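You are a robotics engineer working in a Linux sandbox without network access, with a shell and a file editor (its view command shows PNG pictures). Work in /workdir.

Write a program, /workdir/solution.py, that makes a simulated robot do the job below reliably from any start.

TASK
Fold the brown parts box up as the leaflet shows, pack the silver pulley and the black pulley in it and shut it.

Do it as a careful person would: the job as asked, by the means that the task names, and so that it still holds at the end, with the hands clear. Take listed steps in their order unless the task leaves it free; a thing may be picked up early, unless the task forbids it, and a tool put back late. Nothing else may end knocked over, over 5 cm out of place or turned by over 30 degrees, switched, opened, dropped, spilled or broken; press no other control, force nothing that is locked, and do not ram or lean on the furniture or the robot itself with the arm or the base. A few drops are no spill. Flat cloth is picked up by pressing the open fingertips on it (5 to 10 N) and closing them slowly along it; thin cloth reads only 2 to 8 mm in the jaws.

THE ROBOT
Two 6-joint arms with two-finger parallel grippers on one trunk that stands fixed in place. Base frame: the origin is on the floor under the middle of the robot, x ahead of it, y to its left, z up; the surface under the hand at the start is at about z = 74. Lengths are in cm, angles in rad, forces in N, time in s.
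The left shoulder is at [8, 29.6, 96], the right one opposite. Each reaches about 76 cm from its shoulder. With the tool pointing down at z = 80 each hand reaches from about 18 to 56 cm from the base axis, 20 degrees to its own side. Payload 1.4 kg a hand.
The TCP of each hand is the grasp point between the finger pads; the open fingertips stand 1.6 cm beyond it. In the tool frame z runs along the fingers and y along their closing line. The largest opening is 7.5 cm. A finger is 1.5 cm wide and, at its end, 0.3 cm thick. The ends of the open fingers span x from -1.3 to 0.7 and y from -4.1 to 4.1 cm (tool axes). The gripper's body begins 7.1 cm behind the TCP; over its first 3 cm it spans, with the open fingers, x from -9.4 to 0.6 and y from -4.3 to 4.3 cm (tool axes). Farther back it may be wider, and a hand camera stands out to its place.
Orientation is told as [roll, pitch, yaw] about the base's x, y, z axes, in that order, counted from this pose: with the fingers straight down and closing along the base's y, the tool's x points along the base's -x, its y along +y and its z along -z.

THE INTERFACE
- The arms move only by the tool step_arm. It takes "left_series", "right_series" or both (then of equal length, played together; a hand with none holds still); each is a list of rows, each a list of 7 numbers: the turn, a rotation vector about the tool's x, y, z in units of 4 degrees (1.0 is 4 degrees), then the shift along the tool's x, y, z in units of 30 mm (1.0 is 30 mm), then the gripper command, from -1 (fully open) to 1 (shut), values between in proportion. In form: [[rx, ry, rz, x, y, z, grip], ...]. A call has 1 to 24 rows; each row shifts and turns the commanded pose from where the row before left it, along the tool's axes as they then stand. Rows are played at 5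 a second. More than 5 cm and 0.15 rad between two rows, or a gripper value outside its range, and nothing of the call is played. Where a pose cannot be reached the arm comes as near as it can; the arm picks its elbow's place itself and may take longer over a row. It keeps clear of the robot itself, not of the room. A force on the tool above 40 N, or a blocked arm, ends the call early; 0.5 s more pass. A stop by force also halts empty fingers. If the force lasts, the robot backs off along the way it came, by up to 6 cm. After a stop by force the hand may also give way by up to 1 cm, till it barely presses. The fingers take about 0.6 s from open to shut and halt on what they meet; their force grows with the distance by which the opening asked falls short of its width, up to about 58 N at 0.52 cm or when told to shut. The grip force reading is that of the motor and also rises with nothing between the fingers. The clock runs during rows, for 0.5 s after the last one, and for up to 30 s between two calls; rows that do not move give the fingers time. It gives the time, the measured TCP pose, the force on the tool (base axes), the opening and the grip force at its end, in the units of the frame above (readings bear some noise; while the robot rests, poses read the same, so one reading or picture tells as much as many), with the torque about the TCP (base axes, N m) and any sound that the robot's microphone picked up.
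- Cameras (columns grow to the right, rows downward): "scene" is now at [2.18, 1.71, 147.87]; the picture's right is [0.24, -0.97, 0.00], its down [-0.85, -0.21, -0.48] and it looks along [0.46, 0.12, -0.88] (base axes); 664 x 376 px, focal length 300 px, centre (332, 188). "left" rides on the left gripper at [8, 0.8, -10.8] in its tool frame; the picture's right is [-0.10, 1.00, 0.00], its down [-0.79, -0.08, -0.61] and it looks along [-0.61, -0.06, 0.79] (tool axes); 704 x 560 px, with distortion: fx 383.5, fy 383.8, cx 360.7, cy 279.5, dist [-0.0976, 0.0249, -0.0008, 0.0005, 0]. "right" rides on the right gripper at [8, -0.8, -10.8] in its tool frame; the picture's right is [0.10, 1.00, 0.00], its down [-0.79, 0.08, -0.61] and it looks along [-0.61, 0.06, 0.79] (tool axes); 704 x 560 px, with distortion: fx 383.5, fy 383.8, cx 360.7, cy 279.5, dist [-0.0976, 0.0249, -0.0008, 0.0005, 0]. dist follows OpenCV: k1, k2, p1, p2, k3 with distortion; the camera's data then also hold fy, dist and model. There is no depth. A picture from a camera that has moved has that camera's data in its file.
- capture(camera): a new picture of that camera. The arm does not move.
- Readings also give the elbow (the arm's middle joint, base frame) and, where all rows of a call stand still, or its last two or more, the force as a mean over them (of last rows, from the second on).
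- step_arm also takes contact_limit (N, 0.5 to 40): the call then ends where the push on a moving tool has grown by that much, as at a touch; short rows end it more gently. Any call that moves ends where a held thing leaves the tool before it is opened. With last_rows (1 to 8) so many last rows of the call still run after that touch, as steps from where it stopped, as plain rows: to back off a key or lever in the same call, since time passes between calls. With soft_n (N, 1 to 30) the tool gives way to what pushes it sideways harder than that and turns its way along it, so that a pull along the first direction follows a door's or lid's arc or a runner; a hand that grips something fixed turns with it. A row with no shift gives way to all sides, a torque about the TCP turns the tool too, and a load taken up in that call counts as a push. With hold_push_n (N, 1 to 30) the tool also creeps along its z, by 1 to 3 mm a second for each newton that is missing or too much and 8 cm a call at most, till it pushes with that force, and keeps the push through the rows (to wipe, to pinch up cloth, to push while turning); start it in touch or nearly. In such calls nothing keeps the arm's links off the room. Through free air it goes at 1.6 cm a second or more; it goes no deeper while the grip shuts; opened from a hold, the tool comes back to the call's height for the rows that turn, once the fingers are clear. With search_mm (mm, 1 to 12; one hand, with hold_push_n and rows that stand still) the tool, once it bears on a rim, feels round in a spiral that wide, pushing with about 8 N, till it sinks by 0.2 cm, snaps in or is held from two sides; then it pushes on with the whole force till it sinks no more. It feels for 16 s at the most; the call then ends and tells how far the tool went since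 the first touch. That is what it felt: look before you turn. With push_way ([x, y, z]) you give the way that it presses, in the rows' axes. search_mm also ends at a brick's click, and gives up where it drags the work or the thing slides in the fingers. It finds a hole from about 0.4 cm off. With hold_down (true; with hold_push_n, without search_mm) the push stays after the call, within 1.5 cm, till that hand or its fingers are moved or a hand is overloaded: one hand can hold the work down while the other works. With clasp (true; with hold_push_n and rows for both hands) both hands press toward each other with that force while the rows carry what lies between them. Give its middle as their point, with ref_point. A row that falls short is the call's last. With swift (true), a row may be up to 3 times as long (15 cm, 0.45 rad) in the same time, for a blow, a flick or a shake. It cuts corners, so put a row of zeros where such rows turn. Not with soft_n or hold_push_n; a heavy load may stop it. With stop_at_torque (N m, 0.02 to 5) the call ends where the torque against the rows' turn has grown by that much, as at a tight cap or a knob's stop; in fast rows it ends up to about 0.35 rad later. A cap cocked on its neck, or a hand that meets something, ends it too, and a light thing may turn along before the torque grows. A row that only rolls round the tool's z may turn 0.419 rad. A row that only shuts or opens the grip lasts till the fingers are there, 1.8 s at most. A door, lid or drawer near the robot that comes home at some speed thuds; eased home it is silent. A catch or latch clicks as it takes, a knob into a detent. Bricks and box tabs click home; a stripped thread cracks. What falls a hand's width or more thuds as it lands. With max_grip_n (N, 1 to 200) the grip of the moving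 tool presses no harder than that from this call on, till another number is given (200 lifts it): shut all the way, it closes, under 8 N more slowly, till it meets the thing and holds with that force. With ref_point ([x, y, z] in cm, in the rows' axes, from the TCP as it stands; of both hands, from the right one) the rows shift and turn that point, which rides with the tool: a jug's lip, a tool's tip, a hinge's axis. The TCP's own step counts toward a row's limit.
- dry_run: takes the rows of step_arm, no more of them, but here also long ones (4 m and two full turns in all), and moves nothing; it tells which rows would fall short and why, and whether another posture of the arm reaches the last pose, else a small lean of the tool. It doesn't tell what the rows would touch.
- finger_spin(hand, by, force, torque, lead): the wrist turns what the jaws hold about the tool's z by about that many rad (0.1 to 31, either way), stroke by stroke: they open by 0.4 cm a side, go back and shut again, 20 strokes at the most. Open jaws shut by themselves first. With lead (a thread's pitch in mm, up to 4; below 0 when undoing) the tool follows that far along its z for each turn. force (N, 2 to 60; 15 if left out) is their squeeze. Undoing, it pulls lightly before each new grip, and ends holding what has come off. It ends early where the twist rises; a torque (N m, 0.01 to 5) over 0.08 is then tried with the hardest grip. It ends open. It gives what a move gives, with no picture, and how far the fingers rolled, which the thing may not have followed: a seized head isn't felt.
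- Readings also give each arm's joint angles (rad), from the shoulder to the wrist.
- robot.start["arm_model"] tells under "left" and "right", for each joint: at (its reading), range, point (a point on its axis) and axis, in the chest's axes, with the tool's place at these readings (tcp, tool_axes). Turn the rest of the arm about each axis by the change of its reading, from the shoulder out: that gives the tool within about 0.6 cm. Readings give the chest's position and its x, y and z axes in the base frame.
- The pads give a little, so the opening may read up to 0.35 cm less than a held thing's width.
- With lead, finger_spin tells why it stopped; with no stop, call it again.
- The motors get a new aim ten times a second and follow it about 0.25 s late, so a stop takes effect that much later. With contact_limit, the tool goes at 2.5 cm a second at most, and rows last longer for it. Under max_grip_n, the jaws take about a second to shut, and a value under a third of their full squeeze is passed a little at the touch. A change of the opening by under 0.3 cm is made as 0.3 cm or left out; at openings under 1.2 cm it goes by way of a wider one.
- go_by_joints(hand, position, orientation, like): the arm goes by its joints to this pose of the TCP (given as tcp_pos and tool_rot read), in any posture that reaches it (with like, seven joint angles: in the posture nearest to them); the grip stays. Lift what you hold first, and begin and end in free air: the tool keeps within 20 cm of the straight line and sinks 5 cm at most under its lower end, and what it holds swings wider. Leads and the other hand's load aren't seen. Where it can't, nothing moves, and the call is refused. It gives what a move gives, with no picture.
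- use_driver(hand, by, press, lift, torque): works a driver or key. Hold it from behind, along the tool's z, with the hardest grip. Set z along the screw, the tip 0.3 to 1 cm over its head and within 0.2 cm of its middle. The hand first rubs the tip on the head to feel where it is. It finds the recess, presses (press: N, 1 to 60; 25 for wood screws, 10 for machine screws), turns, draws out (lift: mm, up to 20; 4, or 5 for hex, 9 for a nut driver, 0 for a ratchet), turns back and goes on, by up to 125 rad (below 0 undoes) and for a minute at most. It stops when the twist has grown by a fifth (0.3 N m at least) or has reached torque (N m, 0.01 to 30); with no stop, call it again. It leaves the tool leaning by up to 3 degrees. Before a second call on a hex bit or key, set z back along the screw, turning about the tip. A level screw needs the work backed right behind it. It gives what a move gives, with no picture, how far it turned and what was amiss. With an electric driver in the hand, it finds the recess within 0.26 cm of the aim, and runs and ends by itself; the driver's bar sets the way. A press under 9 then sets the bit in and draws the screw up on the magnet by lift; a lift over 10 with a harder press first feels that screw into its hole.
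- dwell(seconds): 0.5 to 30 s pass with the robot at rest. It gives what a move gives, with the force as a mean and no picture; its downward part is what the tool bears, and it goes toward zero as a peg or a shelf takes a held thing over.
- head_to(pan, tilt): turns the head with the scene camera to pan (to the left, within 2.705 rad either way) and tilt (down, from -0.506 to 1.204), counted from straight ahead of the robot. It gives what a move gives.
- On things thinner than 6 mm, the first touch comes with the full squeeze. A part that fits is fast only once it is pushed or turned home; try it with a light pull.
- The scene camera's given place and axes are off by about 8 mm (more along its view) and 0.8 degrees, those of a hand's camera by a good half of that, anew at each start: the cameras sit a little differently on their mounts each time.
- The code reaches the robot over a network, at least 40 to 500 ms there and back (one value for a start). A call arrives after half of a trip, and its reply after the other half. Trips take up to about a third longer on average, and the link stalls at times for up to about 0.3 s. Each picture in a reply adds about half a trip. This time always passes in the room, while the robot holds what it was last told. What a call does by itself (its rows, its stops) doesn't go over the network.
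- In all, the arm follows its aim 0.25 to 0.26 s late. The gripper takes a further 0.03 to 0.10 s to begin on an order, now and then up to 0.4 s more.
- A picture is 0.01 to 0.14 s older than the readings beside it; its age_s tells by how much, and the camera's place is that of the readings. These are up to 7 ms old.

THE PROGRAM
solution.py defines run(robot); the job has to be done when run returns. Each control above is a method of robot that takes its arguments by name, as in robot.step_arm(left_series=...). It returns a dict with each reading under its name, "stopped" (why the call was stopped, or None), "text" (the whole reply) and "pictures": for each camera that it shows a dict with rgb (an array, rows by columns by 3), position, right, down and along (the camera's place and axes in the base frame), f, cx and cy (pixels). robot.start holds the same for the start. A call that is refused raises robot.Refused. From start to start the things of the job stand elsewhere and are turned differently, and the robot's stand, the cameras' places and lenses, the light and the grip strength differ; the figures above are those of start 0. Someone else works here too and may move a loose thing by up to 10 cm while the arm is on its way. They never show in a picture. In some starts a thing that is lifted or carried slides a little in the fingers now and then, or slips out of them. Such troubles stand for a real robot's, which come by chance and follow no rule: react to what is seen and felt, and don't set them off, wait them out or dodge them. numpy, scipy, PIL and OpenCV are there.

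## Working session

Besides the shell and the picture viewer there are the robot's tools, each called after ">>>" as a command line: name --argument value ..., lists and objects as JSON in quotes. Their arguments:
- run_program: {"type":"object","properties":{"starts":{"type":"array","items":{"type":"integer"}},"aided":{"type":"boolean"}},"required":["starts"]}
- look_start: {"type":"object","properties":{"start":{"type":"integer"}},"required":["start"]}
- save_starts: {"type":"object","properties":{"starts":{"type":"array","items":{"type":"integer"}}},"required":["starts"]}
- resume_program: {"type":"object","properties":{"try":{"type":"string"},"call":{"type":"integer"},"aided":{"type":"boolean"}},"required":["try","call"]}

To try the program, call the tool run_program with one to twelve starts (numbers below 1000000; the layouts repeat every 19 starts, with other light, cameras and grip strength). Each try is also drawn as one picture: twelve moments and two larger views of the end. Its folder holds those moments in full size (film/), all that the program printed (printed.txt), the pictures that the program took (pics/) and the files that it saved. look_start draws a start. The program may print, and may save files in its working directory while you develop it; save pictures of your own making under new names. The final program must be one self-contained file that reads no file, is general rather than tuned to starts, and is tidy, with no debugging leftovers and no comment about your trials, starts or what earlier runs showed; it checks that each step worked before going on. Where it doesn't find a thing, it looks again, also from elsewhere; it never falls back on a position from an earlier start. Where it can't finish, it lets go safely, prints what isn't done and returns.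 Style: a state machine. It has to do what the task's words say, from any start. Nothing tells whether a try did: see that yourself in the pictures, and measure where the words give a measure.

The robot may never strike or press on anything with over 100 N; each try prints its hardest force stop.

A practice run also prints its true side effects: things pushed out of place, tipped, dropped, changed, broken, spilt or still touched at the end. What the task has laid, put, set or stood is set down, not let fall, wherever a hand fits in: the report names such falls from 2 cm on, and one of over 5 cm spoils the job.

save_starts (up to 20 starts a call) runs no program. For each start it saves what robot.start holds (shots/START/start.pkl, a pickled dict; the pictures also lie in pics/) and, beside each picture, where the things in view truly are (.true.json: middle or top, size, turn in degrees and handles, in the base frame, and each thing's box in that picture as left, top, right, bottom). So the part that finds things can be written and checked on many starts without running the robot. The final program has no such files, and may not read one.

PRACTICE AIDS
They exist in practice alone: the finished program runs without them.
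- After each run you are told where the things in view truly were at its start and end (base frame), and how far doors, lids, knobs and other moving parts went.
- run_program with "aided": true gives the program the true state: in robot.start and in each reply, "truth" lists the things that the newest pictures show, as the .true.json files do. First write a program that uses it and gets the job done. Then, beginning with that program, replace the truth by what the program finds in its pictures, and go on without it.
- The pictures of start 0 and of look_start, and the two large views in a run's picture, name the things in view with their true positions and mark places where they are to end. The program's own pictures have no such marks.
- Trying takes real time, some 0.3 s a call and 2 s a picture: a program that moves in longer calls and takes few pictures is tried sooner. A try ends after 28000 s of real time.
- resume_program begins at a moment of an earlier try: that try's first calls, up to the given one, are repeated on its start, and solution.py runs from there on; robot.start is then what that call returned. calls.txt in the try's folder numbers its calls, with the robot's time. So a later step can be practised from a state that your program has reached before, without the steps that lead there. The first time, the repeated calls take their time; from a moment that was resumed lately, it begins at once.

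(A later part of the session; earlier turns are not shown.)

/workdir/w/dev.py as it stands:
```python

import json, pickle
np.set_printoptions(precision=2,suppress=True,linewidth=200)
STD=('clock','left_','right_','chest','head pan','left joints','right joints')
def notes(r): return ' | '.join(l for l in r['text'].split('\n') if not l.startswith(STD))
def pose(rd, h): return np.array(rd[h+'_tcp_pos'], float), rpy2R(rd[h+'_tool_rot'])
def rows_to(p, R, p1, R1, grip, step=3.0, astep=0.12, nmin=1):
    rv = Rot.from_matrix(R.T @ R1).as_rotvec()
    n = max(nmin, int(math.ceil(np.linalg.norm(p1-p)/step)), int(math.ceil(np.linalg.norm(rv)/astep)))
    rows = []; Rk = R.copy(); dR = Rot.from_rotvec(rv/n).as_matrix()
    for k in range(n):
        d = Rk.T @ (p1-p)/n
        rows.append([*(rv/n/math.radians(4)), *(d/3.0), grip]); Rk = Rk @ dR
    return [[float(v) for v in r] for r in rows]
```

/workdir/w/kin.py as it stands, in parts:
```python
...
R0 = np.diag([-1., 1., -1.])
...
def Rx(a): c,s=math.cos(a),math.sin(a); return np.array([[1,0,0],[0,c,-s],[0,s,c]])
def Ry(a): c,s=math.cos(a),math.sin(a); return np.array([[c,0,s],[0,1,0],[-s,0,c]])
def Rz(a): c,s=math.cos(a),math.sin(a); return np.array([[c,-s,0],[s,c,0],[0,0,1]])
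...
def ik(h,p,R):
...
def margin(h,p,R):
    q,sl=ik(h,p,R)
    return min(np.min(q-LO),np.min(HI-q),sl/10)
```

>>> run_program --starts '[8]' --aided true

```text
start 8: the program ran to its end; ended at 57 s after 60 calls; force stops 0; side effects: none; picture: runs/003_start8/film.png
truly, at the start (base frame, cm): brown parts box middle [34.2, 10.2, 74.1], turned -3.0 degrees; silver pulley middle [35.8, -18.1, 75.3], turned -16.0 degrees; brown parts box inside top [34.2, 10.4, 74.3], turned -3.0 degrees; black pulley middle [26.7, -26.0, 75.3], turned 138.0 degrees; brown parts box inner wall middle [33.5, -4.5, 74.1], turned to 0.0 degrees (shut 90.0, open 0.0); brown parts box wall top middle [33.6, -2.2, 74.1], turned to 0.0 degrees (shut 90.0, open 0.0); brown parts box left side middle [23.1, 10.7, 74.1], turned to 0.0 degrees (shut 90.0, open 0.0); brown parts box left front ear middle [22.7, 0.4, 74.1], turned to 0.0 degrees (shut 90.0, open 0.0); brown parts box front wall middle [33.7, 0.1, 74.1], turned to -0.0 degrees (shut 90.0, open 0.0); brown parts box left back ear middle [23.6, 20.7, 74.1], turned to 0.0 degrees (shut 90.0, open 0.0); brown parts box back wall middle [34.6, 20.3, 74.1], turned to -0.0 degrees (shut 90.0, open 0.0); brown parts box right front ear middle [44.8, -0.5, 74.1], turned to 0.0 degrees (shut 90.0, open 0.0); brown parts box right side middle [45.3, 9.7, 74.1], turned to 0.0 degrees (shut 90.0, open 0.0); brown parts box left lid wing middle [24.9, 30.6, 74.1], turned to 0.0 degrees (shut 90.0, open 0.0); brown parts box right back ear middle [45.7, 19.7, 74.1], turned to 0.0 degrees (shut 90.0, open 0.0); brown parts box lid middle [35.1, 29.9, 74.1], turned to 0.0 degrees (shut 90.0, open 0.0)
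truly, at the end (base frame, cm): brown parts box middle [34.2, 10.2, 74.1], turned -3.0 degrees; silver pulley middle [35.8, -18.1, 75.3], turned -16.0 degrees; brown parts box inside top [34.2, 10.4, 74.3], turned -3.0 degrees; black pulley middle [26.7, -26.0, 75.3], turned 138.0 degrees; brown parts box inner wall middle [33.5, -4.5, 74.1], turned to 0.0 degrees (shut 90.0, open 0.0); brown parts box wall top middle [33.6, -2.2, 74.1], turned to 0.0 degrees (shut 90.0, open 0.0); brown parts box front wall middle [33.7, 0.1, 74.1], turned to -0.0 degrees (shut 90.0, open 0.0); brown parts box lid middle [35.1, 29.9, 74.1], turned to 0.0 degrees (shut 90.0, open 0.0); brown parts box right front ear middle [44.8, -0.5, 74.1], turned to 0.0 degrees (shut 90.0, open 0.0); brown parts box left lid wing middle [24.9, 30.6, 74.1], turned to 0.0 degrees (shut 90.0, open 0.0); brown parts box lid flap middle [35.5, 39.0, 74.1], turned to 0.0 degrees (shut 90.0, open 0.0); brown parts box back wall middle [34.6, 20.3, 74.1], turned to -0.0 degrees (shut 90.0, open 0.0); brown parts box left back ear middle [23.6, 20.7, 74.1], turned to 0.0 degrees (shut 90.0, open 0.0); brown parts box right lid wing middle [45.2, 29.7, 74.1], turned to 0.0 degrees (shut 90.0, open 0.0); brown parts box left front ear middle [22.7, 0.4, 74.1], turned to 0.0 degrees (shut 90.0, open 0.0); brown parts box right side middle [45.3, 9.7, 74.1], turned to 0.0 degrees (shut 90.0, open 0.0)
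truly, parts that move: brown parts box inner wall turns from 90 (shut) to 0 (open) degrees: 0 at the start, 0 to 0 on the way, 0 at the end; brown parts box wall top turns from 90 (shut) to 0 (open) degrees: 0 at the start, 0 to 0 on the way, 0 at the end; brown parts box left side turns from 90 (shut) to 0 (open) degrees: 0 at the start, 0 to 0 on the way, 0 at the end; brown parts box left front ear turns from 90 (shut) to 0 (open) degrees: 0 at the start, 0 to 0 on the way, 0 at the end; brown parts box front wall turns from 90 (shut) to 0 (open) degrees: -0 at the start, -0 to -0 on the way, -0 at the end; brown parts box left back ear turns from 90 (shut) to 0 (open) degrees: 0 at the start, 0 to 0 on the way, 0 at the end; brown parts box back wall turns from 90 (shut) to 0 (open) degrees: -0 at the start, -0 to -0 on the way, -0 at the end; brown parts box right front ear turns from 90 (shut) to 0 (open) degrees: 0 at the start, 0 to 0 on the way, 0 at the end
.4 30.  85. ] [0, 0, 0] -> err [-0.05 -0.01 -0.08] [ 0. -0.  0.] F [-1.2, 0.1, 0.0] 0.0 None 
38.1 right [ 35. -35.  80.] [0, 0, 0] -> err [-0.01 -0.2   0.15] [-0.  0.  0.] F [-0.1, -1.2, 0.5] 0.0 None 
40.7 right [38. -8. 80.] [0, 0, 0] -> err [-0.06  0.04  0.2 ] [0.01 0.   0.  ] F [-3.4, -2.8, 1.5] 0.0 None 
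41.5 right [38. -8. 77.] [0, 0, 0] -> err [0.07 0.16 0.24] [ 0.01 -0.    0.  ] F [0.3, -0.2, 0.8] 0.0 None 
42.3 right [38.  -8.  76.5] [0, 0, 0] -> err [0.07 0.12 0.28] [ 0.01 -0.    0.  ] F [0.5, 0.4, 0.8] 0.0 None 
43.1 right [38. -8. 76.] [0, 0, 0] -> err [0.15 0.12 0.25] [ 0.01 -0.    0.  ] F [0.0, -0.2, 0.6] 0.0 None 
44.0 right [38.  -8.  75.5] [0, 0, 0] -> err [0.05 0.02 0.26] [ 0.01  0.   -0.  ] F [-3.3, -1.7, 0.9] 0.0 None 
44.8 right [38. -8. 75.] [0, 0, 0] -> err [-0.03  0.1   0.65] [0.01 0.   0.  ] F [-2.0, -0.9, 4.4] 0.0 None 
45.5 right [38.  -8.  74.5] [0, 0, 0] -> err [0.01 0.03 1.13] [ 0.01  0.   -0.  ] F [-1.8, 0.0, 4.3] 0.0 None 
46.3 right [38. -8. 74.] [0, 0, 0] -> err [-0.01  0.06  1.61] [0.01 0.   0.  ] F [-2.6, -2.2, 7.5] 0.0 None 
47.1 right [38.  -8.  73.5] [0, 0, 0] -> err [-0.05  0.14  2.08] [0.01 0.   0.  ] F [-1.3, -1.6, 9.5] 0.0 None 
47.9 right [38.  -8.  73.5] [0, 0, 0] -> err [0.01 0.06 2.1 ] [0.01 0.   0.  ] F [-1.9, -2.0, 8.9] 0.0 None 
48.7 right [38.  -8.  73.5] [0, 0, 0] -> err [0.01 0.06 2.1 ] [0.01 0.   0.  ] F [-2.7, -0.9, 10.0] 0.0 None 
49.5 right [38.  -8.  74.5] [0, 0, 0] -> err [0.   0.11 1.17] [0.01 0.   0.  ] F [-2.3, -0.6, 3.6] 0.0 None 
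50.3 right [38.  -8.  75.5] [0, 0, 0] -> err [-0.03  0.04  0.22] [0.01 0.   0.  ] F [-1.3, -1.3, 0.4] 0.0 None 
51.1 right [38.  -8.  76.5] [0, 0, 0] -> err [-0.23 -0.14 -0.45] [-0.    0.01 -0.  ] F [1.7, 1.4, -2.3] 0.0 None 
52.1 right [38. -8. 80.] [0, 0, 0] -> err [-0.2  -0.09 -0.41] [0.   0.01 0.  ] F [-1.6, -1.0, -1.4] 0.0 None 
54.9 right [38. -8. 74.] [0, 0, 0] -> err [-0.05  0.07  1.77] [0.01 0.   0.  ] F [0.1, -1.0, 1.0] 0.0 stopped in row 2 (right hand): the force on the tool changed by as much as was asked; the commanded pose now lies on the row's line, as far along as the tool got stopped in row 2 (right hand): the force on the tool changed by as much as was asked; the commanded pose now lies on the row's line, as far along as the tool got
55.7 right [38. -8. 74.] [0, 0, 0] -> err [-0.03  0.05  1.76] [0.01 0.   0.  ] F [0.6, 0.6, -1.3] 0.0 None 
56.7 right [38. -8. 79.] [0, 0, 0] -> err [ 0.05 -0.11  1.32] [ 0.    0.01 -0.  ] F [3.4, 1.5, -1.2] 0.0 None
```

```bash
cd /workdir; head -30 runs/003_start8/printed.txt | cut -c1-200; ls runs/003_start8 runs/003_start8/pics | head -60; python3 -c "
from PIL import Image
import glob
fs=sorted(glob.glob('runs/003_start8/pics/*_left.png'))[1:7]
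im=Image.new('RGB',(704*3,1120))
for j,f in enumerate(fs): im.paste(Image.open(f),((j%3)*704,(j//3)*560))
im.save('w/a.png')
"
```

```text
2.0 right [ 28. -35.  98.] [0, 0, 0] -> err [0.05 0.08 0.03] [-0. -0. -0.] F [2.6, 0.0, 0.1] 0.0 None 
3.6 left [30. 18. 92.] [0, 0.3, 0] -> err [0.02 0.17 0.19] [ 0.01 -0.01  0.  ] F [-1.2, -0.1, -0.7] 0.0 None 
5.5 left [30.  3. 86.] [0, 0.3, 0] -> err [0.02 0.3  0.09] [ 0.01  0.   -0.  ] F [-3.7, 3.6, 0.5] 0.0 None 
7.0 left [30. 14. 86.] [0, 0.3, 0] -> err [-0.06 -0.21 -0.19] [0.   0.01 0.  ] F [2.8, -1.3, 0.1] 0.0 None 
8.8 left [30. 28. 86.] [0, 0.3, 0] -> err [ 0.05 -0.08 -0.18] [0. 0. 0.] F [2.3, -0.5, -0.4] 0.0 None 
11.3 left [24.  3. 86.] [0, 0.3, 0] -> err [-0.04  0.09  0.11] [ 0.   -0.01 -0.  ] F [-2.4, 2.3, 0.1] 0.0 None 
12.8 left [24. 14. 86.] [0, 0.3, 0] -> err [-0.04 -0.29 -0.13] [0.   0.01 0.  ] F [1.9, -1.3, -0.2] 0.0 None 
14.5 left [24. 28. 86.] [0, 0.3, 0] -> err [-0.05 -0.18 -0.13] [0. 0. 0.] F [0.8, -1.0, -0.3] 0.0 None 
17.2 left [36.  3. 86.] [0, 0.3, 0] -> err [0.09 0.11 0.06] [ 0. -0. -0.] F [-5.3, 4.2, -0.4] 0.0 None 
19.0 left [36. 18. 86.] [0, 0.3, 0] -> err [-0.15 -0.31 -0.33] [0.   0.01 0.  ] F [0.6, -0.9, 0.4] 0.0 None 
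20.7 left [36. 32. 86.] [0, 0.3, 0] -> err [-0.11 -0.22 -0.26] [0.   0.01 0.  ] F [3.4, 0.6, -0.5] 0.0 None 
22.0 left [30. 30. 85.] [0, 0, 0] -> err [ 0.22  0.07 -0.16] [0. 0. 0.] F [2.9, 0.7, -0.4] 0.0 None 
22.8 left [30. 30. 85.] [0, 0, 0] -> err [ 0.13  0.07 -0.15] [0. 0. 0.] F [1.5, -0.2, -1.0] 0.0 None 
23.6 left [30. 30. 85.] [0, 0, 0] -> err [ 0.13  0.07 -0.15] [0. 0. 0.] F [1.2, -0.4, -0.2] 0.0 None 
24.4 left [30. 30. 85.] [0, 0, 0] -> err [ 0.13  0.07 -0.15] [0. 0. 0.] F [1.3, 0.3, -0.6] 0.0 None 
25.1 left [30. 30. 85.] [0, 0, 0] -> err [ 0.12  0.07 -0.15] [0. 0. 0.] F [0.4, 0.1, 0.8] 0.0 None 
25.9 left [30. 30. 85.] [0, 0, 0] -> err [ 0.12  0.07 -0.15] [0. 0. 0.] F [1.3, 0.0, -0.5] 0.0 None 
26.7 left [30. 30. 88.] [0, 0, 0] -> err [-0.04  0.1  -0.24] [0.   0.01 0.  ] F [0.1, 0.7, -0.4] 0.0 None 
27.5 left [30. 30. 85.] [0, 0, 0] -> err [0.2  0.16 0.17] [ 0. -0.  0.] F [0.4, -0.4, 1.9] 0.0 None 
28.3 left [30. 30. 88.] [0, 0, 0] -> err [-0.06  0.14 -0.32] [0.   0.01 0.01] F [-0.6, 0.2, -1.6] 0.0 None 
29.1 left [30. 30. 85.] [0, 0, 0] -> err [0.05 0.04 0.19] [ 0. -0.  0.] F [-0.4, 1.1, 1.5] 0.0 None 
29.9 left [30. 30. 88.] [0, 0, 0] -> err [-0.15  0.01 -0.17] [0.   0.01 0.  ] F [-0.1, 0.8, -2.2] 0.0 None 
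30.6 left [30. 30. 85.] [0, 0, 0] -> err [ 0.12 -0.04  0.14] [ 0. -0.  0.] F [0.7, 1.0, 0.0] 0.0 None 
31.4 left [30.2 30.  85. ] [0, 0, 0] -> err [-0.13  0.    0.01] [0. 0. 0.] F [0.0, 0.9, 0.0] 0.0 None 
32.2 left [30.4 30.  85. ] [0, 0, 0] -> err [-0.19  0.   -0.04] [0. 0. 0.] F [-1.3, 0.3, 0.2] 0.0 None 
33.0 left [30.6 30.  85. ] [0, 0, 0] -> err [-0.21 -0.01 -0.03] [0. 0. 0.] F [-0.5, -0.1, -0.7] 0.0 None 
33.8 left [30.8 30.  85. ] [0, 0, 0] -> err [-0.05  0.01 -0.03] [ 0. -0.  0.] F [-0.8, -0.1, -0.2] 0.0 None 
34.6 left [31. 30. 85.] [0, 0, 0] -> err [-0.19  0.02 -0.09] [0. 0. 0.] F [-0.7, 0.4, 0.6] 0.0 None 
35.4 left [31.2 30.  85. ] [0, 0, 0] -> err [-0.1   0.04 -0.1 ] [0. 0. 0.] F [-1.4, 0.8, 0.7] 0.0 None 
36.2 left [31.4 30.  85. ] [0, 0, 0] -> err [-0.05 -0.01 -0.08] [ 0. -0.  0.] F [-1.2, 0.1, 0.0] 0.0 None 
runs/003_start8:
calls.txt
cap000.pkl
cap001.pkl
cap002.pkl
cap003.pkl
cap004.pkl
cap005.pkl
cap006.pkl
cap007.pkl
cap008.pkl
cap009.pkl
cap010.pkl
film
film.png
pics
printed.txt
solution.py

runs/003_start8/pics:
000_left.json
000_left.png
000_right.json
000_right.png
000_scene.json
000_scene.png
003_left.json
003_left.png
006_left.json
006_left.png
008_left.json
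008_left.png
010_left.json
010_left.png
013_left.json
013_left.png
015_left.json
015_left.png
017_left.json
017_left.png
020_left.json
020_left.png
022_left.json
022_left.png
024_left.json
024_left.png
069_right.json
069_right.png
```

View /workdir/w/a.png

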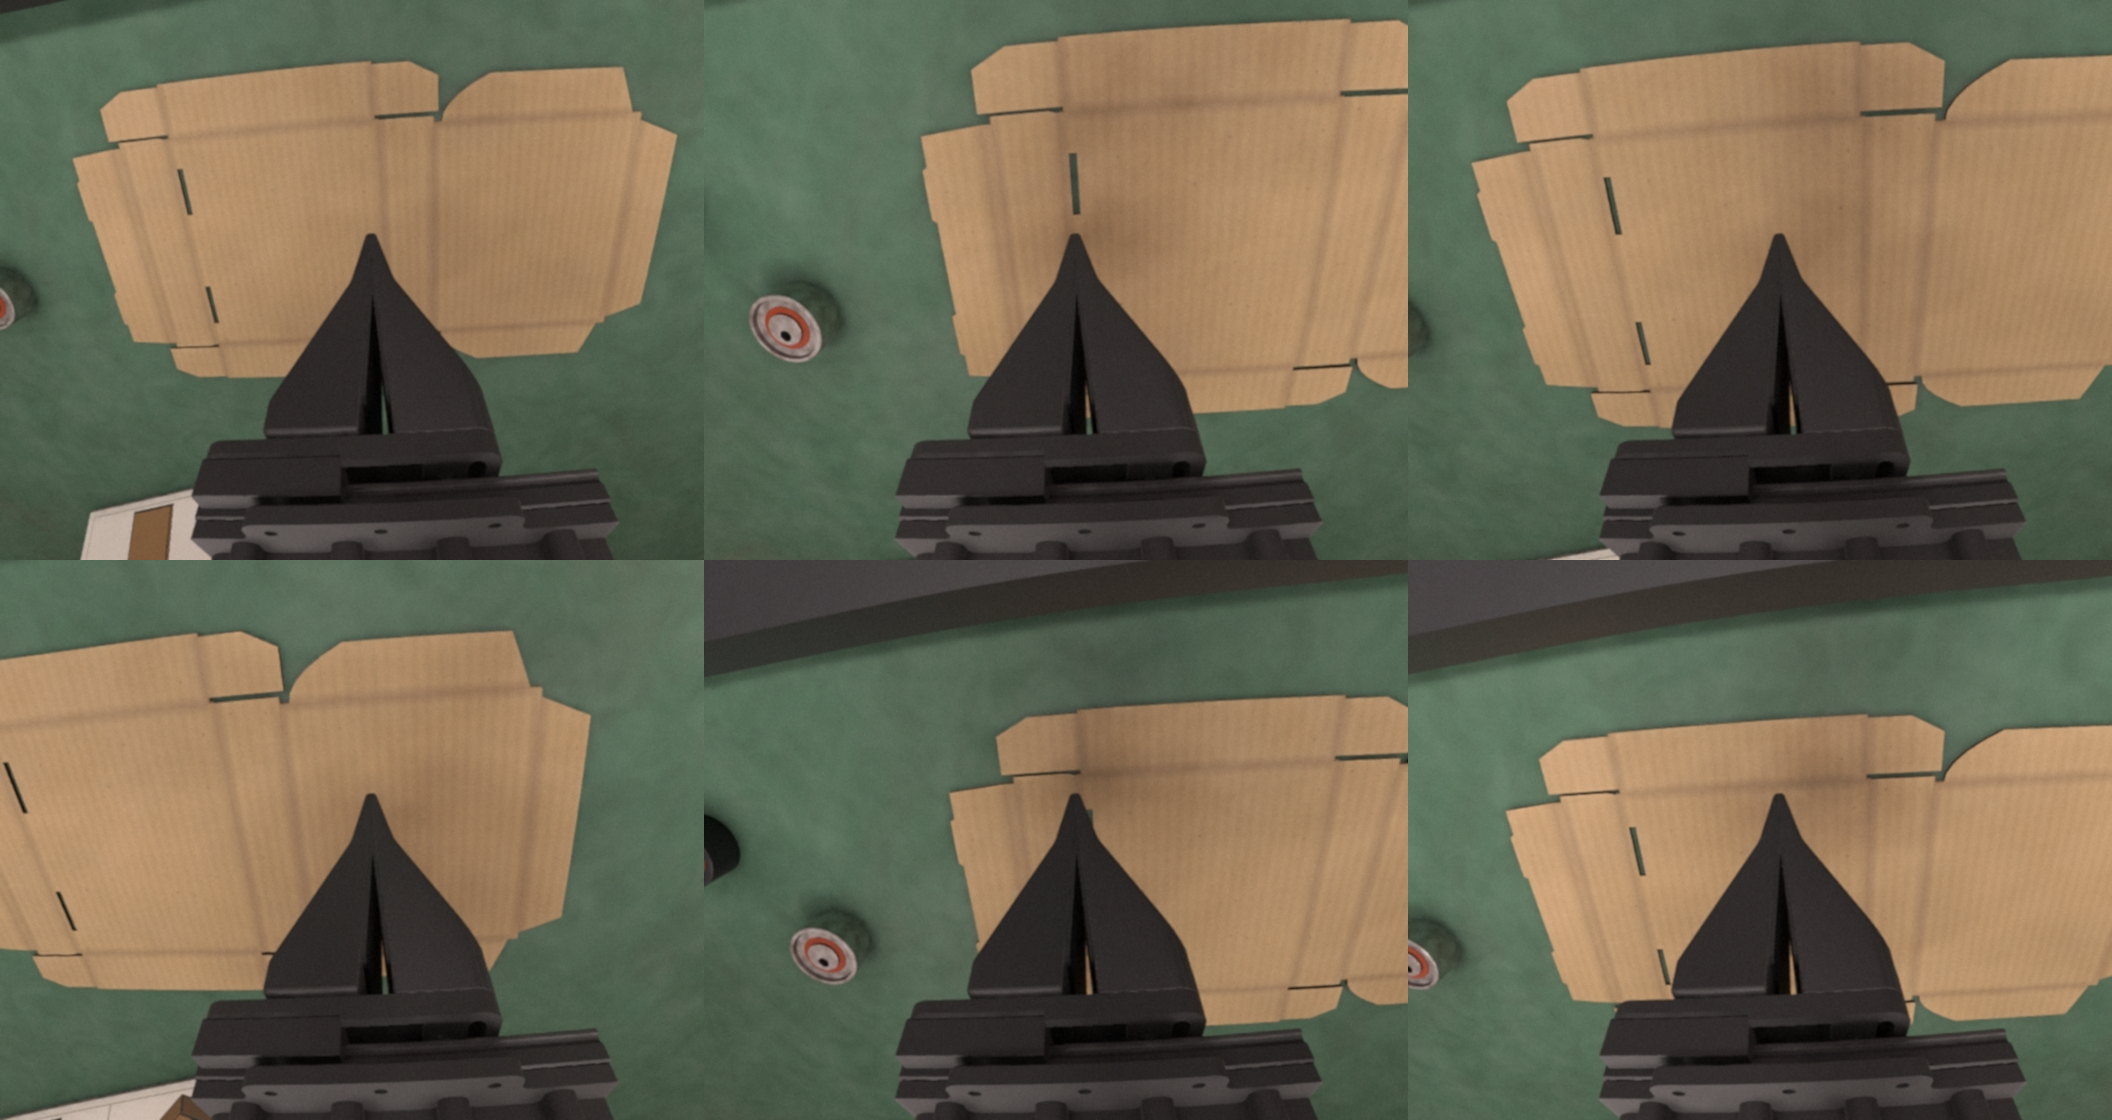

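```bash
cd /workdir; cat > w/rect.py <<'EOF'
import sys; sys.path.insert(0,'/workdir/w')
from kin import *
import pickle, cv2
from scipy.optimize import least_squares
def K_of(p): return np.array([[p['f'],0,p['cx']],[0,p.get('fy',p['f']),p['cy']],[0,0,1]]), np.array(p.get('dist',np.zeros(5)),float)
r=pickle.load(open('runs/003_start8/cap000.pkl','rb')); p=r['pictures']['left']
K,D=K_of(p)
# crease intersections, roughly, in picture 1
obj=np.array([[-9.15,-8.16,0],[-9.15,8.16,0],[9.15,-8.16,0],[-8.68,27.34,0],[8.68,27.34,0],[-13.07,7.82,0],[-13.07,-7.82,0]],float)
img=np.array([[166,139],[379,116],[218,343],[640,112],[604,320],[371,62],[158,85]],float)
ok,rv,tv=cv2.solvePnP(obj,img,K,D)
pr=cv2.projectPoints(obj,rv,tv,K,D)[0].reshape(-1,2); print(pr-img)
S=36
xs=np.arange(-15,15,1/S); ys=np.arange(-18,32,1/S)
X,Y=np.meshgrid(xs,ys,indexing='ij')
P=np.stack([X.ravel(),Y.ravel(),0*X.ravel()],1)
Rm=cv2.Rodrigues(rv)[0]; C=P@Rm.T+tv.ravel(); u=C[:,0]/C[:,2]; v=C[:,1]/C[:,2]; r2=u*u+v*v; k=1+D[0]*r2+D[1]*r2*r2
ud=u*k+2*D[2]*u*v+D[3]*(r2+2*u*u); vd=v*k+D[2]*(r2+2*v*v)+2*D[3]*u*v
o=cv2.remap(p['rgb'],(K[0,0]*ud+K[0,2]).reshape(X.shape).astype('f4'),(K[1,1]*vd+K[1,2]).reshape(X.shape).astype('f4'),cv2.INTER_CUBIC)
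for y in range(-18,32):
    cv2.line(o,(int((y+18)*S),0),(int((y+18)*S),o.shape[0]),(255,255,255) if y%5==0 else (90,90,200),1); cv2.putText(o,str(y),(int((y+18)*S)+2,12),0,0.45,(255,255,0))
for x in range(-15,15):
    cv2.line(o,(0,int((x+15)*S)),(o.shape[1],int((x+15)*S)),(255,255,255) if x%5==0 else (90,90,200),1); cv2.putText(o,str(x),(2,int((x+15)*S)+14),0,0.45,(255,255,0))
cv2.imwrite('w/a.png',o[:620,:,::-1])
Rc=np.array([p['right'],p['down'],p['along']])
Rb=Rc.T@Rm; tb=Rc.T@tv.ravel()+p['position']; print(Rot.from_matrix(Rb).as_euler('xyz',degrees=True),tb)
EOF
python3 w/rect.py
```

```text
[[ 0.62357204  0.5531942 ]
 [-0.05359544  2.75976497]
 [-0.70037203  0.36616267]
 [ 0.38568014 -0.75412925]
 [-0.62657403 -0.25007086]
 [-0.39486788 -1.78914687]
 [ 0.5840255  -0.78304127]]
[ 0.94727357  2.19165044 -1.01959938] [33.49366312 11.3439991  74.5557434 ]
```

View /workdir/w/a.png

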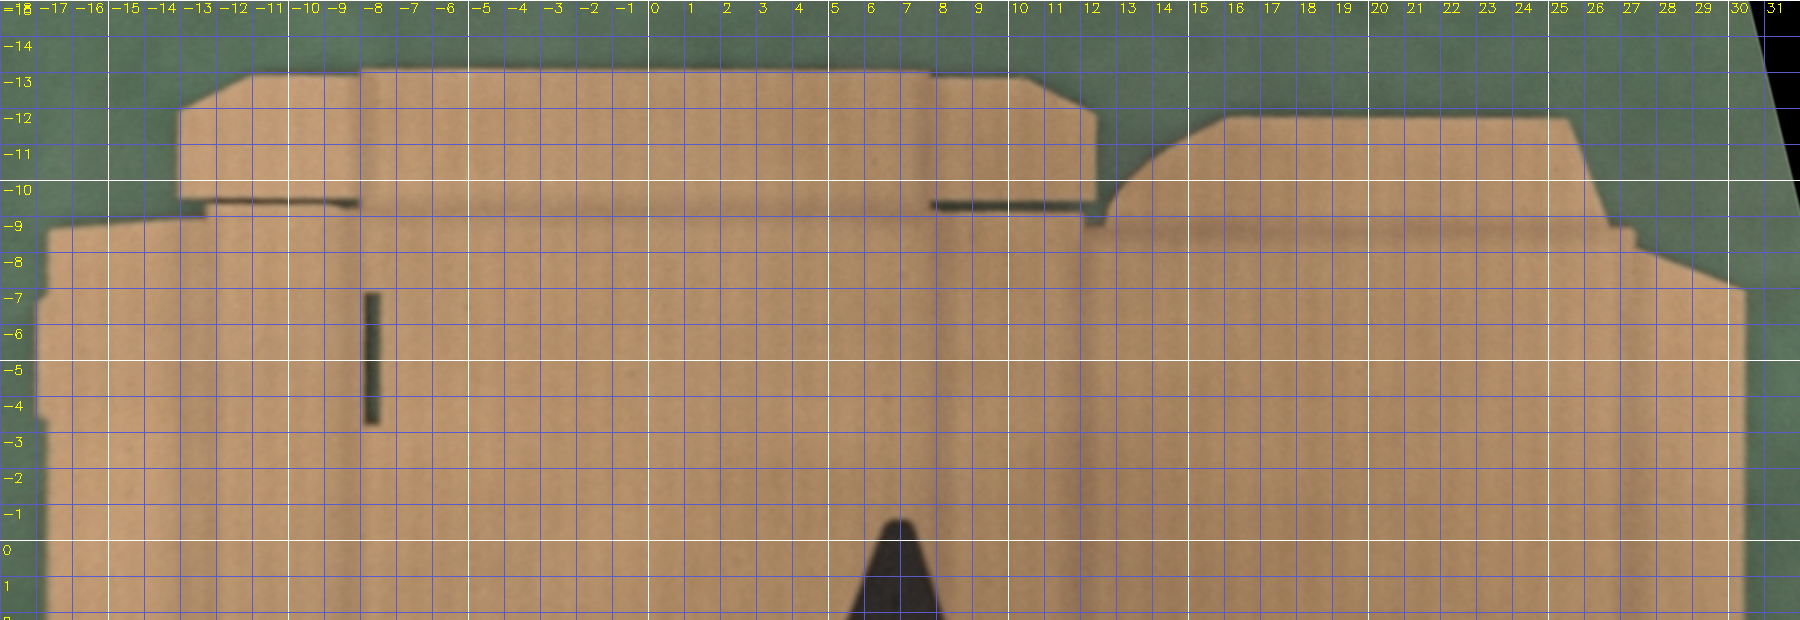

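```bash
cd /workdir; cat >> w/dev.py <<'EOF'
SHORT={'left side':'LS','right side':'RS','left front ear':'LFE','right front ear':'RFE','left back ear':'LBE','right back ear':'RBE','front wall':'FW','wall top':'WT','inner wall':'IW','back wall':'BW','lid':'LID','left lid wing':'LW','right lid wing':'RW','lid flap':'FL'}
def tru(r):
    o={}
    T=r.get('truth') or []
    if isinstance(T,dict): T=T['things']
    for t in T:
        n=t['name']
        if n=='brown parts box': o['box']=(*t['centre'],t['yaw'],t['tilt'])
        elif n[16:] in SHORT: o[SHORT[n[16:]]]=t['now']
        elif 'pulley' in n: o[n[:3]]=tuple(t['centre'])
    return o
def trus(r):
    o=tru(r); return ' '.join(f'{k}={o[k]:.0f}' for k in SHORT.values() if k in o and abs(o[k])>0.9)+' box='+str(o.get('box'))
def ax(z,x):
    z=np.array(z,float); z/=np.linalg.norm(z); x=np.array(x,float); x-=z*(x@z); x/=np.linalg.norm(x)
    return np.stack([x,np.cross(z,x),z],1)
d2r=math.radians
TIP=np.array([-0.3,0,1.6])
class Dev:
    def __init__(s,robot):
        s.robot=robot; s.r=robot.start; s.cmd={h:pose(s.r,h) for h in('left','right')}; s.grip={h:1-2*min(1,s.r[h+'_width']/7.5) for h in s.cmd}; s.n=0; s.k=0
        b=tru(s.r).get('box')
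        if b: s.setbox(b)
    def setbox(s,b): s.bp=np.array([b[0],b[1],74.0]); s.bR=Rz(d2r(b[3]))
    def w(s,p,R): 
        Rw=s.bR@R; return s.bp+s.bR@np.array(p,float)-Rw@TIP,Rw
    def tip(s,h):
        p,R=pose(s.r,h); return s.bR.T@(p+R@TIP-s.bp)
    def go(s,h,wps,grip=None,step=3.0,say='',**kw):
        """waypoints (tip, R) in the box frame"""
        if grip is not None: s.grip[h]=grip
        rows=[]
        for p,R in wps:
            p1,R1=s.w(p,R); m=margin(h,p1,R1)
            if m<0.05: print('MARGIN',h,p,m,ik(h,p1,R1))
            rows+=rows_to(*s.cmd[h],p1,R1,s.grip[h],step); s.cmd[h]=(p1,R1)
        for i in range(0,len(rows),24):
            s.r=r=s.robot.step_arm(**{h+'_series':rows[i:i+24]},**kw); s.k+=1
            if r['stopped'] or notes(r): print('   NOTE',notes(r)[:300])
        print(f"{s.k} {r['clock']:.0f}s {h[0]} {say} cmd",np.array(wps[-1][0],float),'tip',s.tip(h),'F',s.bR.T@r[h+'_ft_force'],'w',r[h+'_width'],trus(r))
        return r
    def cap(s,c):
        s.r=r=s.robot.capture(camera=c); s.k+=1; pickle.dump(dict(r),open('cap%03d.pkl'%s.n,'wb')); s.n+=1
    def dwell(s,t):
        s.r=r=s.robot.dwell(seconds=t); s.k+=1; print(s.k,'dwell',t,trus(r))
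def ori(yaw,pitch=0,roll=0):
    """yaw about z; pitch>0 tips the fingers toward the camera side; roll about the tool's forward axis"""
    return Rz(d2r(yaw))@Ry(d2r(pitch))@Rx(d2r(roll))@R0
EOF
cat > w/mk.sh <<'EOF'
#!/bin/bash
cd /workdir; cat w/kin.py w/dev.py "$@" > solution.py
EOF
chmod +x w/mk.sh; cat > w/e.py <<'EOF'
def run(robot):
    d=Dev(robot)
    RL=ori(-90,-15,20)   # left holder
    RR=ori(90,0,-15)
    print(RL[:,2],RR[:,2])
    d.go('right',[((-14,-15,18),RR)],1)
    d.go('left',[((3,3,12),RL)],1)
    d.cap('scene')
    d.go('left',[((3,3,1),RL),((3,3,-1.7),RL)],1)
    d.go('right',[((-15,0,8),RR),((-15,0,1),RR),((-15,0,-0.3),RR)],1)
    d.cap('right'); d.cap('scene'); d.cap('left')
    for x in (-14,-13.5,-13,-12.5):
        d.go('right',[((x,0,-0.3),RR)])
    for a in (5,10,20,30,45,60,75):
        d.go('right',[((-9.15-3.3*math.cos(d2r(a)),0,3.3*math.sin(d2r(a))),RR)],say=f'a={a}')
        if a in (20,60): d.cap('right')
    d.go('right',[((-9,0,3),RR)])
    d.cap('scene')
    d.go('right',[((-14,0,3),RR)],step=1)
    d.dwell(5)
    d.cap('scene'); d.cap('left')
EOF
w/mk.sh w/e.py
```

```text
(no output)
```

>>> run_program --starts '[8]' --aided true

```text
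start 8: the program ran to its end; ended at 27 s after 27 calls; force stops 1, the hardest at 40 N; side effects: none; picture: runs/004_start8/film.png
truly, at the start (base frame, cm): brown parts box middle [34.2, 10.2, 74.1], turned -3.0 degrees; silver pulley middle [35.8, -18.1, 75.3], turned -16.0 degrees; brown parts box inside top [34.2, 10.4, 74.3], turned -3.0 degrees; black pulley middle [26.7, -26.0, 75.3], turned 138.0 degrees; brown parts box inner wall middle [33.5, -4.5, 74.1], turned to 0.0 degrees (shut 90.0, open 0.0); brown parts box wall top middle [33.6, -2.2, 74.1], turned to 0.0 degrees (shut 90.0, open 0.0); brown parts box left side middle [23.1, 10.7, 74.1], turned to 0.0 degrees (shut 90.0, open 0.0); brown parts box left front ear middle [22.7, 0.4, 74.1], turned to 0.0 degrees (shut 90.0, open 0.0); brown parts box front wall middle [33.7, 0.1, 74.1], turned to -0.0 degrees (shut 90.0, open 0.0); brown parts box left back ear middle [23.6, 20.7, 74.1], turned to 0.0 degrees (shut 90.0, open 0.0); brown parts box back wall middle [34.6, 20.3, 74.1], turned to -0.0 degrees (shut 90.0, open 0.0); brown parts box right front ear middle [44.8, -0.5, 74.1], turned to 0.0 degrees (shut 90.0, open 0.0); brown parts box right side middle [45.3, 9.7, 74.1], turned to 0.0 degrees (shut 90.0, open 0.0); brown parts box left lid wing middle [24.9, 30.6, 74.1], turned to 0.0 degrees (shut 90.0, open 0.0); brown parts box right back ear middle [45.7, 19.7, 74.1], turned to 0.0 degrees (shut 90.0, open 0.0); brown parts box lid middle [35.1, 29.9, 74.1], turned to 0.0 degrees (shut 90.0, open 0.0)
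truly, at the end (base frame, cm): brown parts box middle [34.2, 10.1, 74.2], turned -3.0 degrees; silver pulley middle [35.8, -18.1, 75.3], turned -16.0 degrees; brown parts box inside top [34.2, 10.3, 74.3], turned -3.0 degrees; black pulley middle [26.7, -26.0, 75.3], turned 138.0 degrees; brown parts box back wall middle [34.6, 20.2, 74.2], turned to 0.0 degrees (shut 90.0, open 0.0); brown parts box right side middle [45.3, 9.6, 74.2], turned to 0.0 degrees (shut 90.0, open 0.0); brown parts box right back ear middle [45.7, 19.7, 74.2], turned to 0.0 degrees (shut 90.0, open 0.0); brown parts box front wall middle [33.7, 0.0, 74.2], turned to 0.0 degrees (shut 90.0, open 0.0); brown parts box left side middle [23.1, 10.6, 74.2], turned to 0.0 degrees (shut 90.0, open 0.0); brown parts box left back ear middle [23.6, 20.7, 74.2], turned to 0.0 degrees (shut 90.0, open 0.0); brown parts box right front ear middle [44.8, -0.6, 74.2], turned to 0.0 degrees (shut 90.0, open 0.0); brown parts box wall top middle [33.6, -2.3, 74.2], turned to -0.0 degrees (shut 90.0, open 0.0); brown parts box lid middle [35.1, 29.8, 74.2], turned to -0.0 degrees (shut 90.0, open 0.0); brown parts box inner wall middle [33.5, -4.5, 74.2], turned to -0.0 degrees (shut 90.0, open 0.0); brown parts box left front ear middle [22.7, 0.4, 74.2], turned to 0.0 degrees (shut 90.0, open 0.0); brown parts box left lid wing middle [24.9, 30.5, 74.2], turned to 0.0 degrees (shut 90.0, open 0.0)
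truly, parts that move: brown parts box inner wall turns from 90 (shut) to 0 (open) degrees: 0 at the start, 0 to 0 on the way, -0 at the end; brown parts box wall top turns from 90 (shut) to 0 (open) degrees: 0 at the start, 0 to 0 on the way, -0 at the end; brown parts box left side turns from 90 (shut) to 0 (open) degrees: 0 at the start, 0 to 0 on the way, 0 at the end; brown parts box left front ear turns from 90 (shut) to 0 (open) degrees: 0 at the start, 0 to 0 on the way, 0 at the end; brown parts box front wall turns from 90 (shut) to 0 (open) degrees: -0 at the start, -0 to -0 on the way, 0 at the end; brown parts box left back ear turns from 90 (shut) to 0 (open) degrees: 0 at the start, 0 to 0 on the way, 0 at the end; brown parts box back wall turns from 90 (shut) to 0 (open) degrees: -0 at the start, -0 to -0 on the way, 0 at the end; brown parts box right front ear turns from 90 (shut) to 0 (open) degrees: 0 at the start, 0 to 0 on the way, 0 at the end
far as the arm can: row 5 (row 5: the arm would meet the other arm; short by 0.9 cm and 0.0 rad) | stops so far: 1, the hardest at 40 N
5 9s r  cmd [-15.    0.   -0.3] tip [ -3.88 -10.65  13.84] F [-1.06 -2.76 -1.1 ] w 0.0  box=(34.2, 10.1, 74.2, -3.0, 0)
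   NOTE stops so far: 1, the hardest at 40 N
9 10s r  cmd [-14.    0.   -0.3] tip [ -3.29 -10.95  13.83] F [-1.89 -0.2   0.  ] w 0.0  box=(34.2, 10.1, 74.2, -3.0, 0)
   NOTE stops so far: 1, the hardest at 40 N
10 11s r  cmd [-13.5   0.   -0.3] tip [ -2.78 -11.29  13.8 ] F [0.75 1.04 1.3 ] w 0.0  box=(34.2, 10.1, 74.2, -3.0, 0)
   NOTE stops so far: 1, the hardest at 40 N
11 12s r  cmd [-13.    0.   -0.3] tip [ -2.32 -11.6   13.69] F [ 0.86  0.85 -0.2 ] w 0.0  box=(34.2, 10.1, 74.2, -3.0, 0)
   NOTE stops so far: 1, the hardest at 40 N
12 13s r  cmd [-12.5   0.   -0.3] tip [ -1.92 -11.92  13.54] F [0.35 1.02 0.1 ] w 0.0  box=(34.2, 10.1, 74.2, -3.0, 0)
   NOTE stops so far: 1, the hardest at 40 N
13 14s r a=5 cmd [-12.44   0.     0.29] tip [ -2.05 -12.18  13.62] F [ 0.72 -0.36 -0.8 ] w 0.0  box=(34.2, 10.1, 74.2, -3.0, 0)
   NOTE stops so far: 1, the hardest at 40 N
14 14s r a=10 cmd [-12.4    0.     0.57] tip [ -1.86 -12.18  13.94] F [-1.21  0.24  0.3 ] w 0.0  box=(34.2, 10.1, 74.2, -3.0, 0)
   NOTE stops so far: 1, the hardest at 40 N
15 15s r a=20 cmd [-12.25   0.     1.13] tip [ -1.71 -12.34  14.42] F [-3.74 -3.2  -0.6 ] w 0.0  box=(34.2, 10.1, 74.2, -3.0, 0)
   NOTE stops so far: 1, the hardest at 40 N
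17 16s r a=30 cmd [-12.01   0.     1.65] tip [ -1.41 -12.52  14.94] F [-0.42  0.38 -1.5 ] w 0.0  box=(34.2, 10.1, 74.2, -3.0, 0)
   NOTE stops so far: 1, the hardest at 40 N
18 17s r a=45 cmd [-11.48   0.     2.33] tip [ -0.92 -12.92  15.5 ] F [-0.79 -0.14 -1.1 ] w 0.0  box=(34.2, 10.1, 74.2, -3.0, 0)
   NOTE stops so far: 1, the hardest at 40 N
19 18s r a=60 cmd [-10.8    0.     2.86] tip [ -0.3  -13.46  15.95] F [ 0.29  0.12 -1.5 ] w 0.0  box=(34.2, 10.1, 74.2, -3.0, 0)
   NOTE stops so far: 1, the hardest at 40 N
21 18s r a=75 cmd [-10.     0.     3.19] tip [  0.37 -13.94  16.22] F [-1.49 -0.18 -1.2 ] w 0.0  box=(34.2, 10.1, 74.2, -3.0, 0)
   NOTE stops so far: 1, the hardest at 40 N
22 19s r  cmd [-9.  0.  3.] tip [  1.11 -14.46  16.12] F [0.52 1.53 1.1 ] w 0.0  box=(34.2, 10.1, 74.2, -3.0, 0)
   NOTE stops so far: 1, the hardest at 40 N
24 21s r  cmd [-14.   0.   3.] tip [ -2.69 -11.48  16.82] F [-0.73 -1.44 -0.7 ] w 0.0  box=(34.2, 10.1, 74.2, -3.0, 0)
25 dwell 5  box=(34.2, 10.1, 74.2, -3.0, 0)
```

```bash
cd /workdir; head -12 runs/004_start8/printed.txt | cut -c1-400; cat > w/mont.py <<'EOF'
import sys,glob
from PIL import Image
# usage: mont.py out cols files...
out,cols=sys.argv[1],int(sys.argv[2]); fs=sys.argv[3:]
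ims=[Image.open(f) for f in fs]
W=max(i.width for i in ims);H=max(i.height for i in ims)
im=Image.new('RGB',(W*cols,H*((len(ims)+cols-1)//cols)))
for j,i in enumerate(ims): im.paste(i,((j%cols)*W,(j//cols)*H))
im.save(out)
EOF
python3 w/mont.py w/a.png 2 $(ls runs/004_start8/pics/*_scene.png | sed -n '2,3p')
```

```text
[ 0.34 -0.24 -0.91] [ 0.26 -0.   -0.97]
   NOTE right hand out of reach, approached as far as the arm can: row 8 (row 8: the arm would meet the other arm; short by 0.8 cm and 0.087 rad)
1 2s r  cmd [-14. -15.  18.] tip [ -8.88 -19.57  19.8 ] F [ 0.62 -2.37 -1.2 ] w 0.0  box=(34.2, 10.2, 74.1, -3.0, 0)
2 6s l  cmd [ 3.  3. 12.] tip [ 2.91  2.99 12.06] F [ 0.23 -0.59  1.1 ] w 0.0  box=(34.2, 10.2, 74.1, -3.0, 0)
   NOTE stops so far: 1, the hardest at 40 N | stopped in row 5 (left hand): the force on the tool passed its limit at 40 N (the readings are from after the stop); the commanded pose is now the measured one
4 8s l  cmd [ 3.   3.  -1.7] tip [3.45 2.8  0.32] F [-0.51  0.17 -0.9 ] w 0.0  box=(34.2, 10.1, 74.2, -3.0, 0)
   NOTE right hand out of reach, approached as far as the arm can: row 5 (row 5: the arm would meet the other arm; short by 0.9 cm and 0.0 rad) | stops so far: 1, the hardest at 40 N
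5 9s r  cmd [-15.    0.   -0.3] tip [ -3.88 -10.65  13.84] F [-1.06 -2.76 -1.1 ] w 0.0  box=(34.2, 10.1, 74.2, -3.0, 0)
   NOTE stops so far: 1, the hardest at 40 N
9 10s r  cmd [-14.    0.   -0.3] tip [ -3.29 -10.95  13.83] F [-1.89 -0.2   0.  ] w 0.0  box=(34.2, 10.1, 74.2, -3.0, 0)
   NOTE stops so far: 1, the hardest at 40 N
10 11s r  cmd [-13.5   0.   -0.3] tip [ -2.78 -11.29  13.8 ] F [0.75 1.04 1.3 ] w 0.0  box=(34.2, 10.1, 74.2, -3.0, 0)
```

View /workdir/w/a.png

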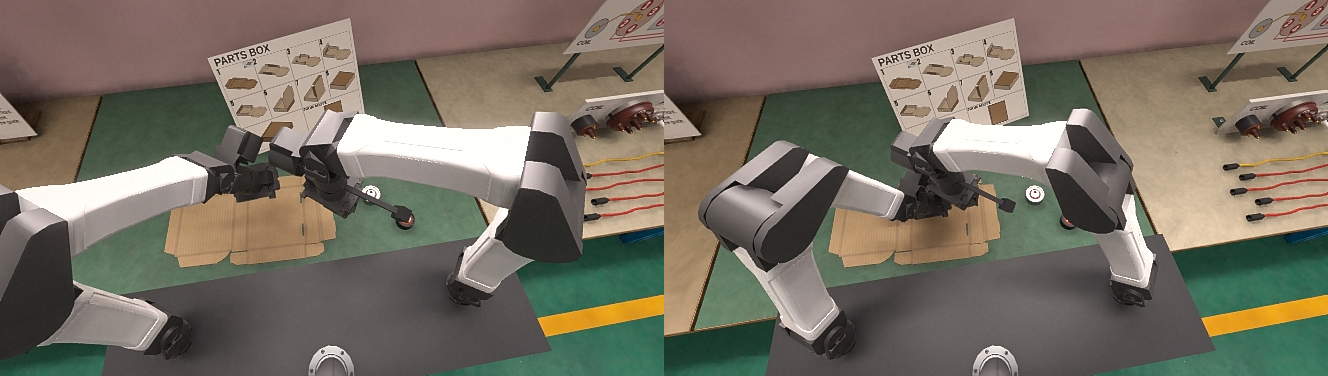

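```bash
cd /workdir; sed -i "s/if not l.startswith(STD))/if not l.startswith(STD+('stops so far',)))/" w/dev.py; cat > w/e.py <<'EOF'
def run(robot):
    d=Dev(robot)
    RL=ori(-90,-32,0)   # left holder
    RR=ori(90,-25,0)
    d.go('left',[((-3,6,12),RL)],1)
    d.go('right',[((-14,-15,14),RR)],1)
    d.cap('scene')
    d.go('left',[((-3,6,2),RL)],1)
    d.go('left',[((-3,6,-1.7),RL)],1,step=0.5)
    Y=-4
    d.go('right',[((-15,Y,8),RR),((-15,Y,2),RR)],1)
    d.go('right',[((-15,Y,-0.3),RR)],1,step=0.5)
    d.cap('right'); d.cap('scene'); d.cap('left')
    for x in (-14,-13.5,-13,-12.5):
        d.go('right',[((x,Y,-0.3),RR)])
    for a in (5,10,20,30,45,60,75):
        d.go('right',[((-9.15-3.3*math.cos(d2r(a)),Y,3.3*math.sin(d2r(a))),RR)],say=f'a={a}')
        if a in (20,60): d.cap('right')
    d.go('right',[((-9,Y,3),RR)])
    d.cap('scene')
    d.go('right',[((-14,Y,3),RR)],step=1)
    d.dwell(5)
    d.cap('scene'); d.cap('left')
EOF
w/mk.sh w/e.py
```

```text
(no output)
```

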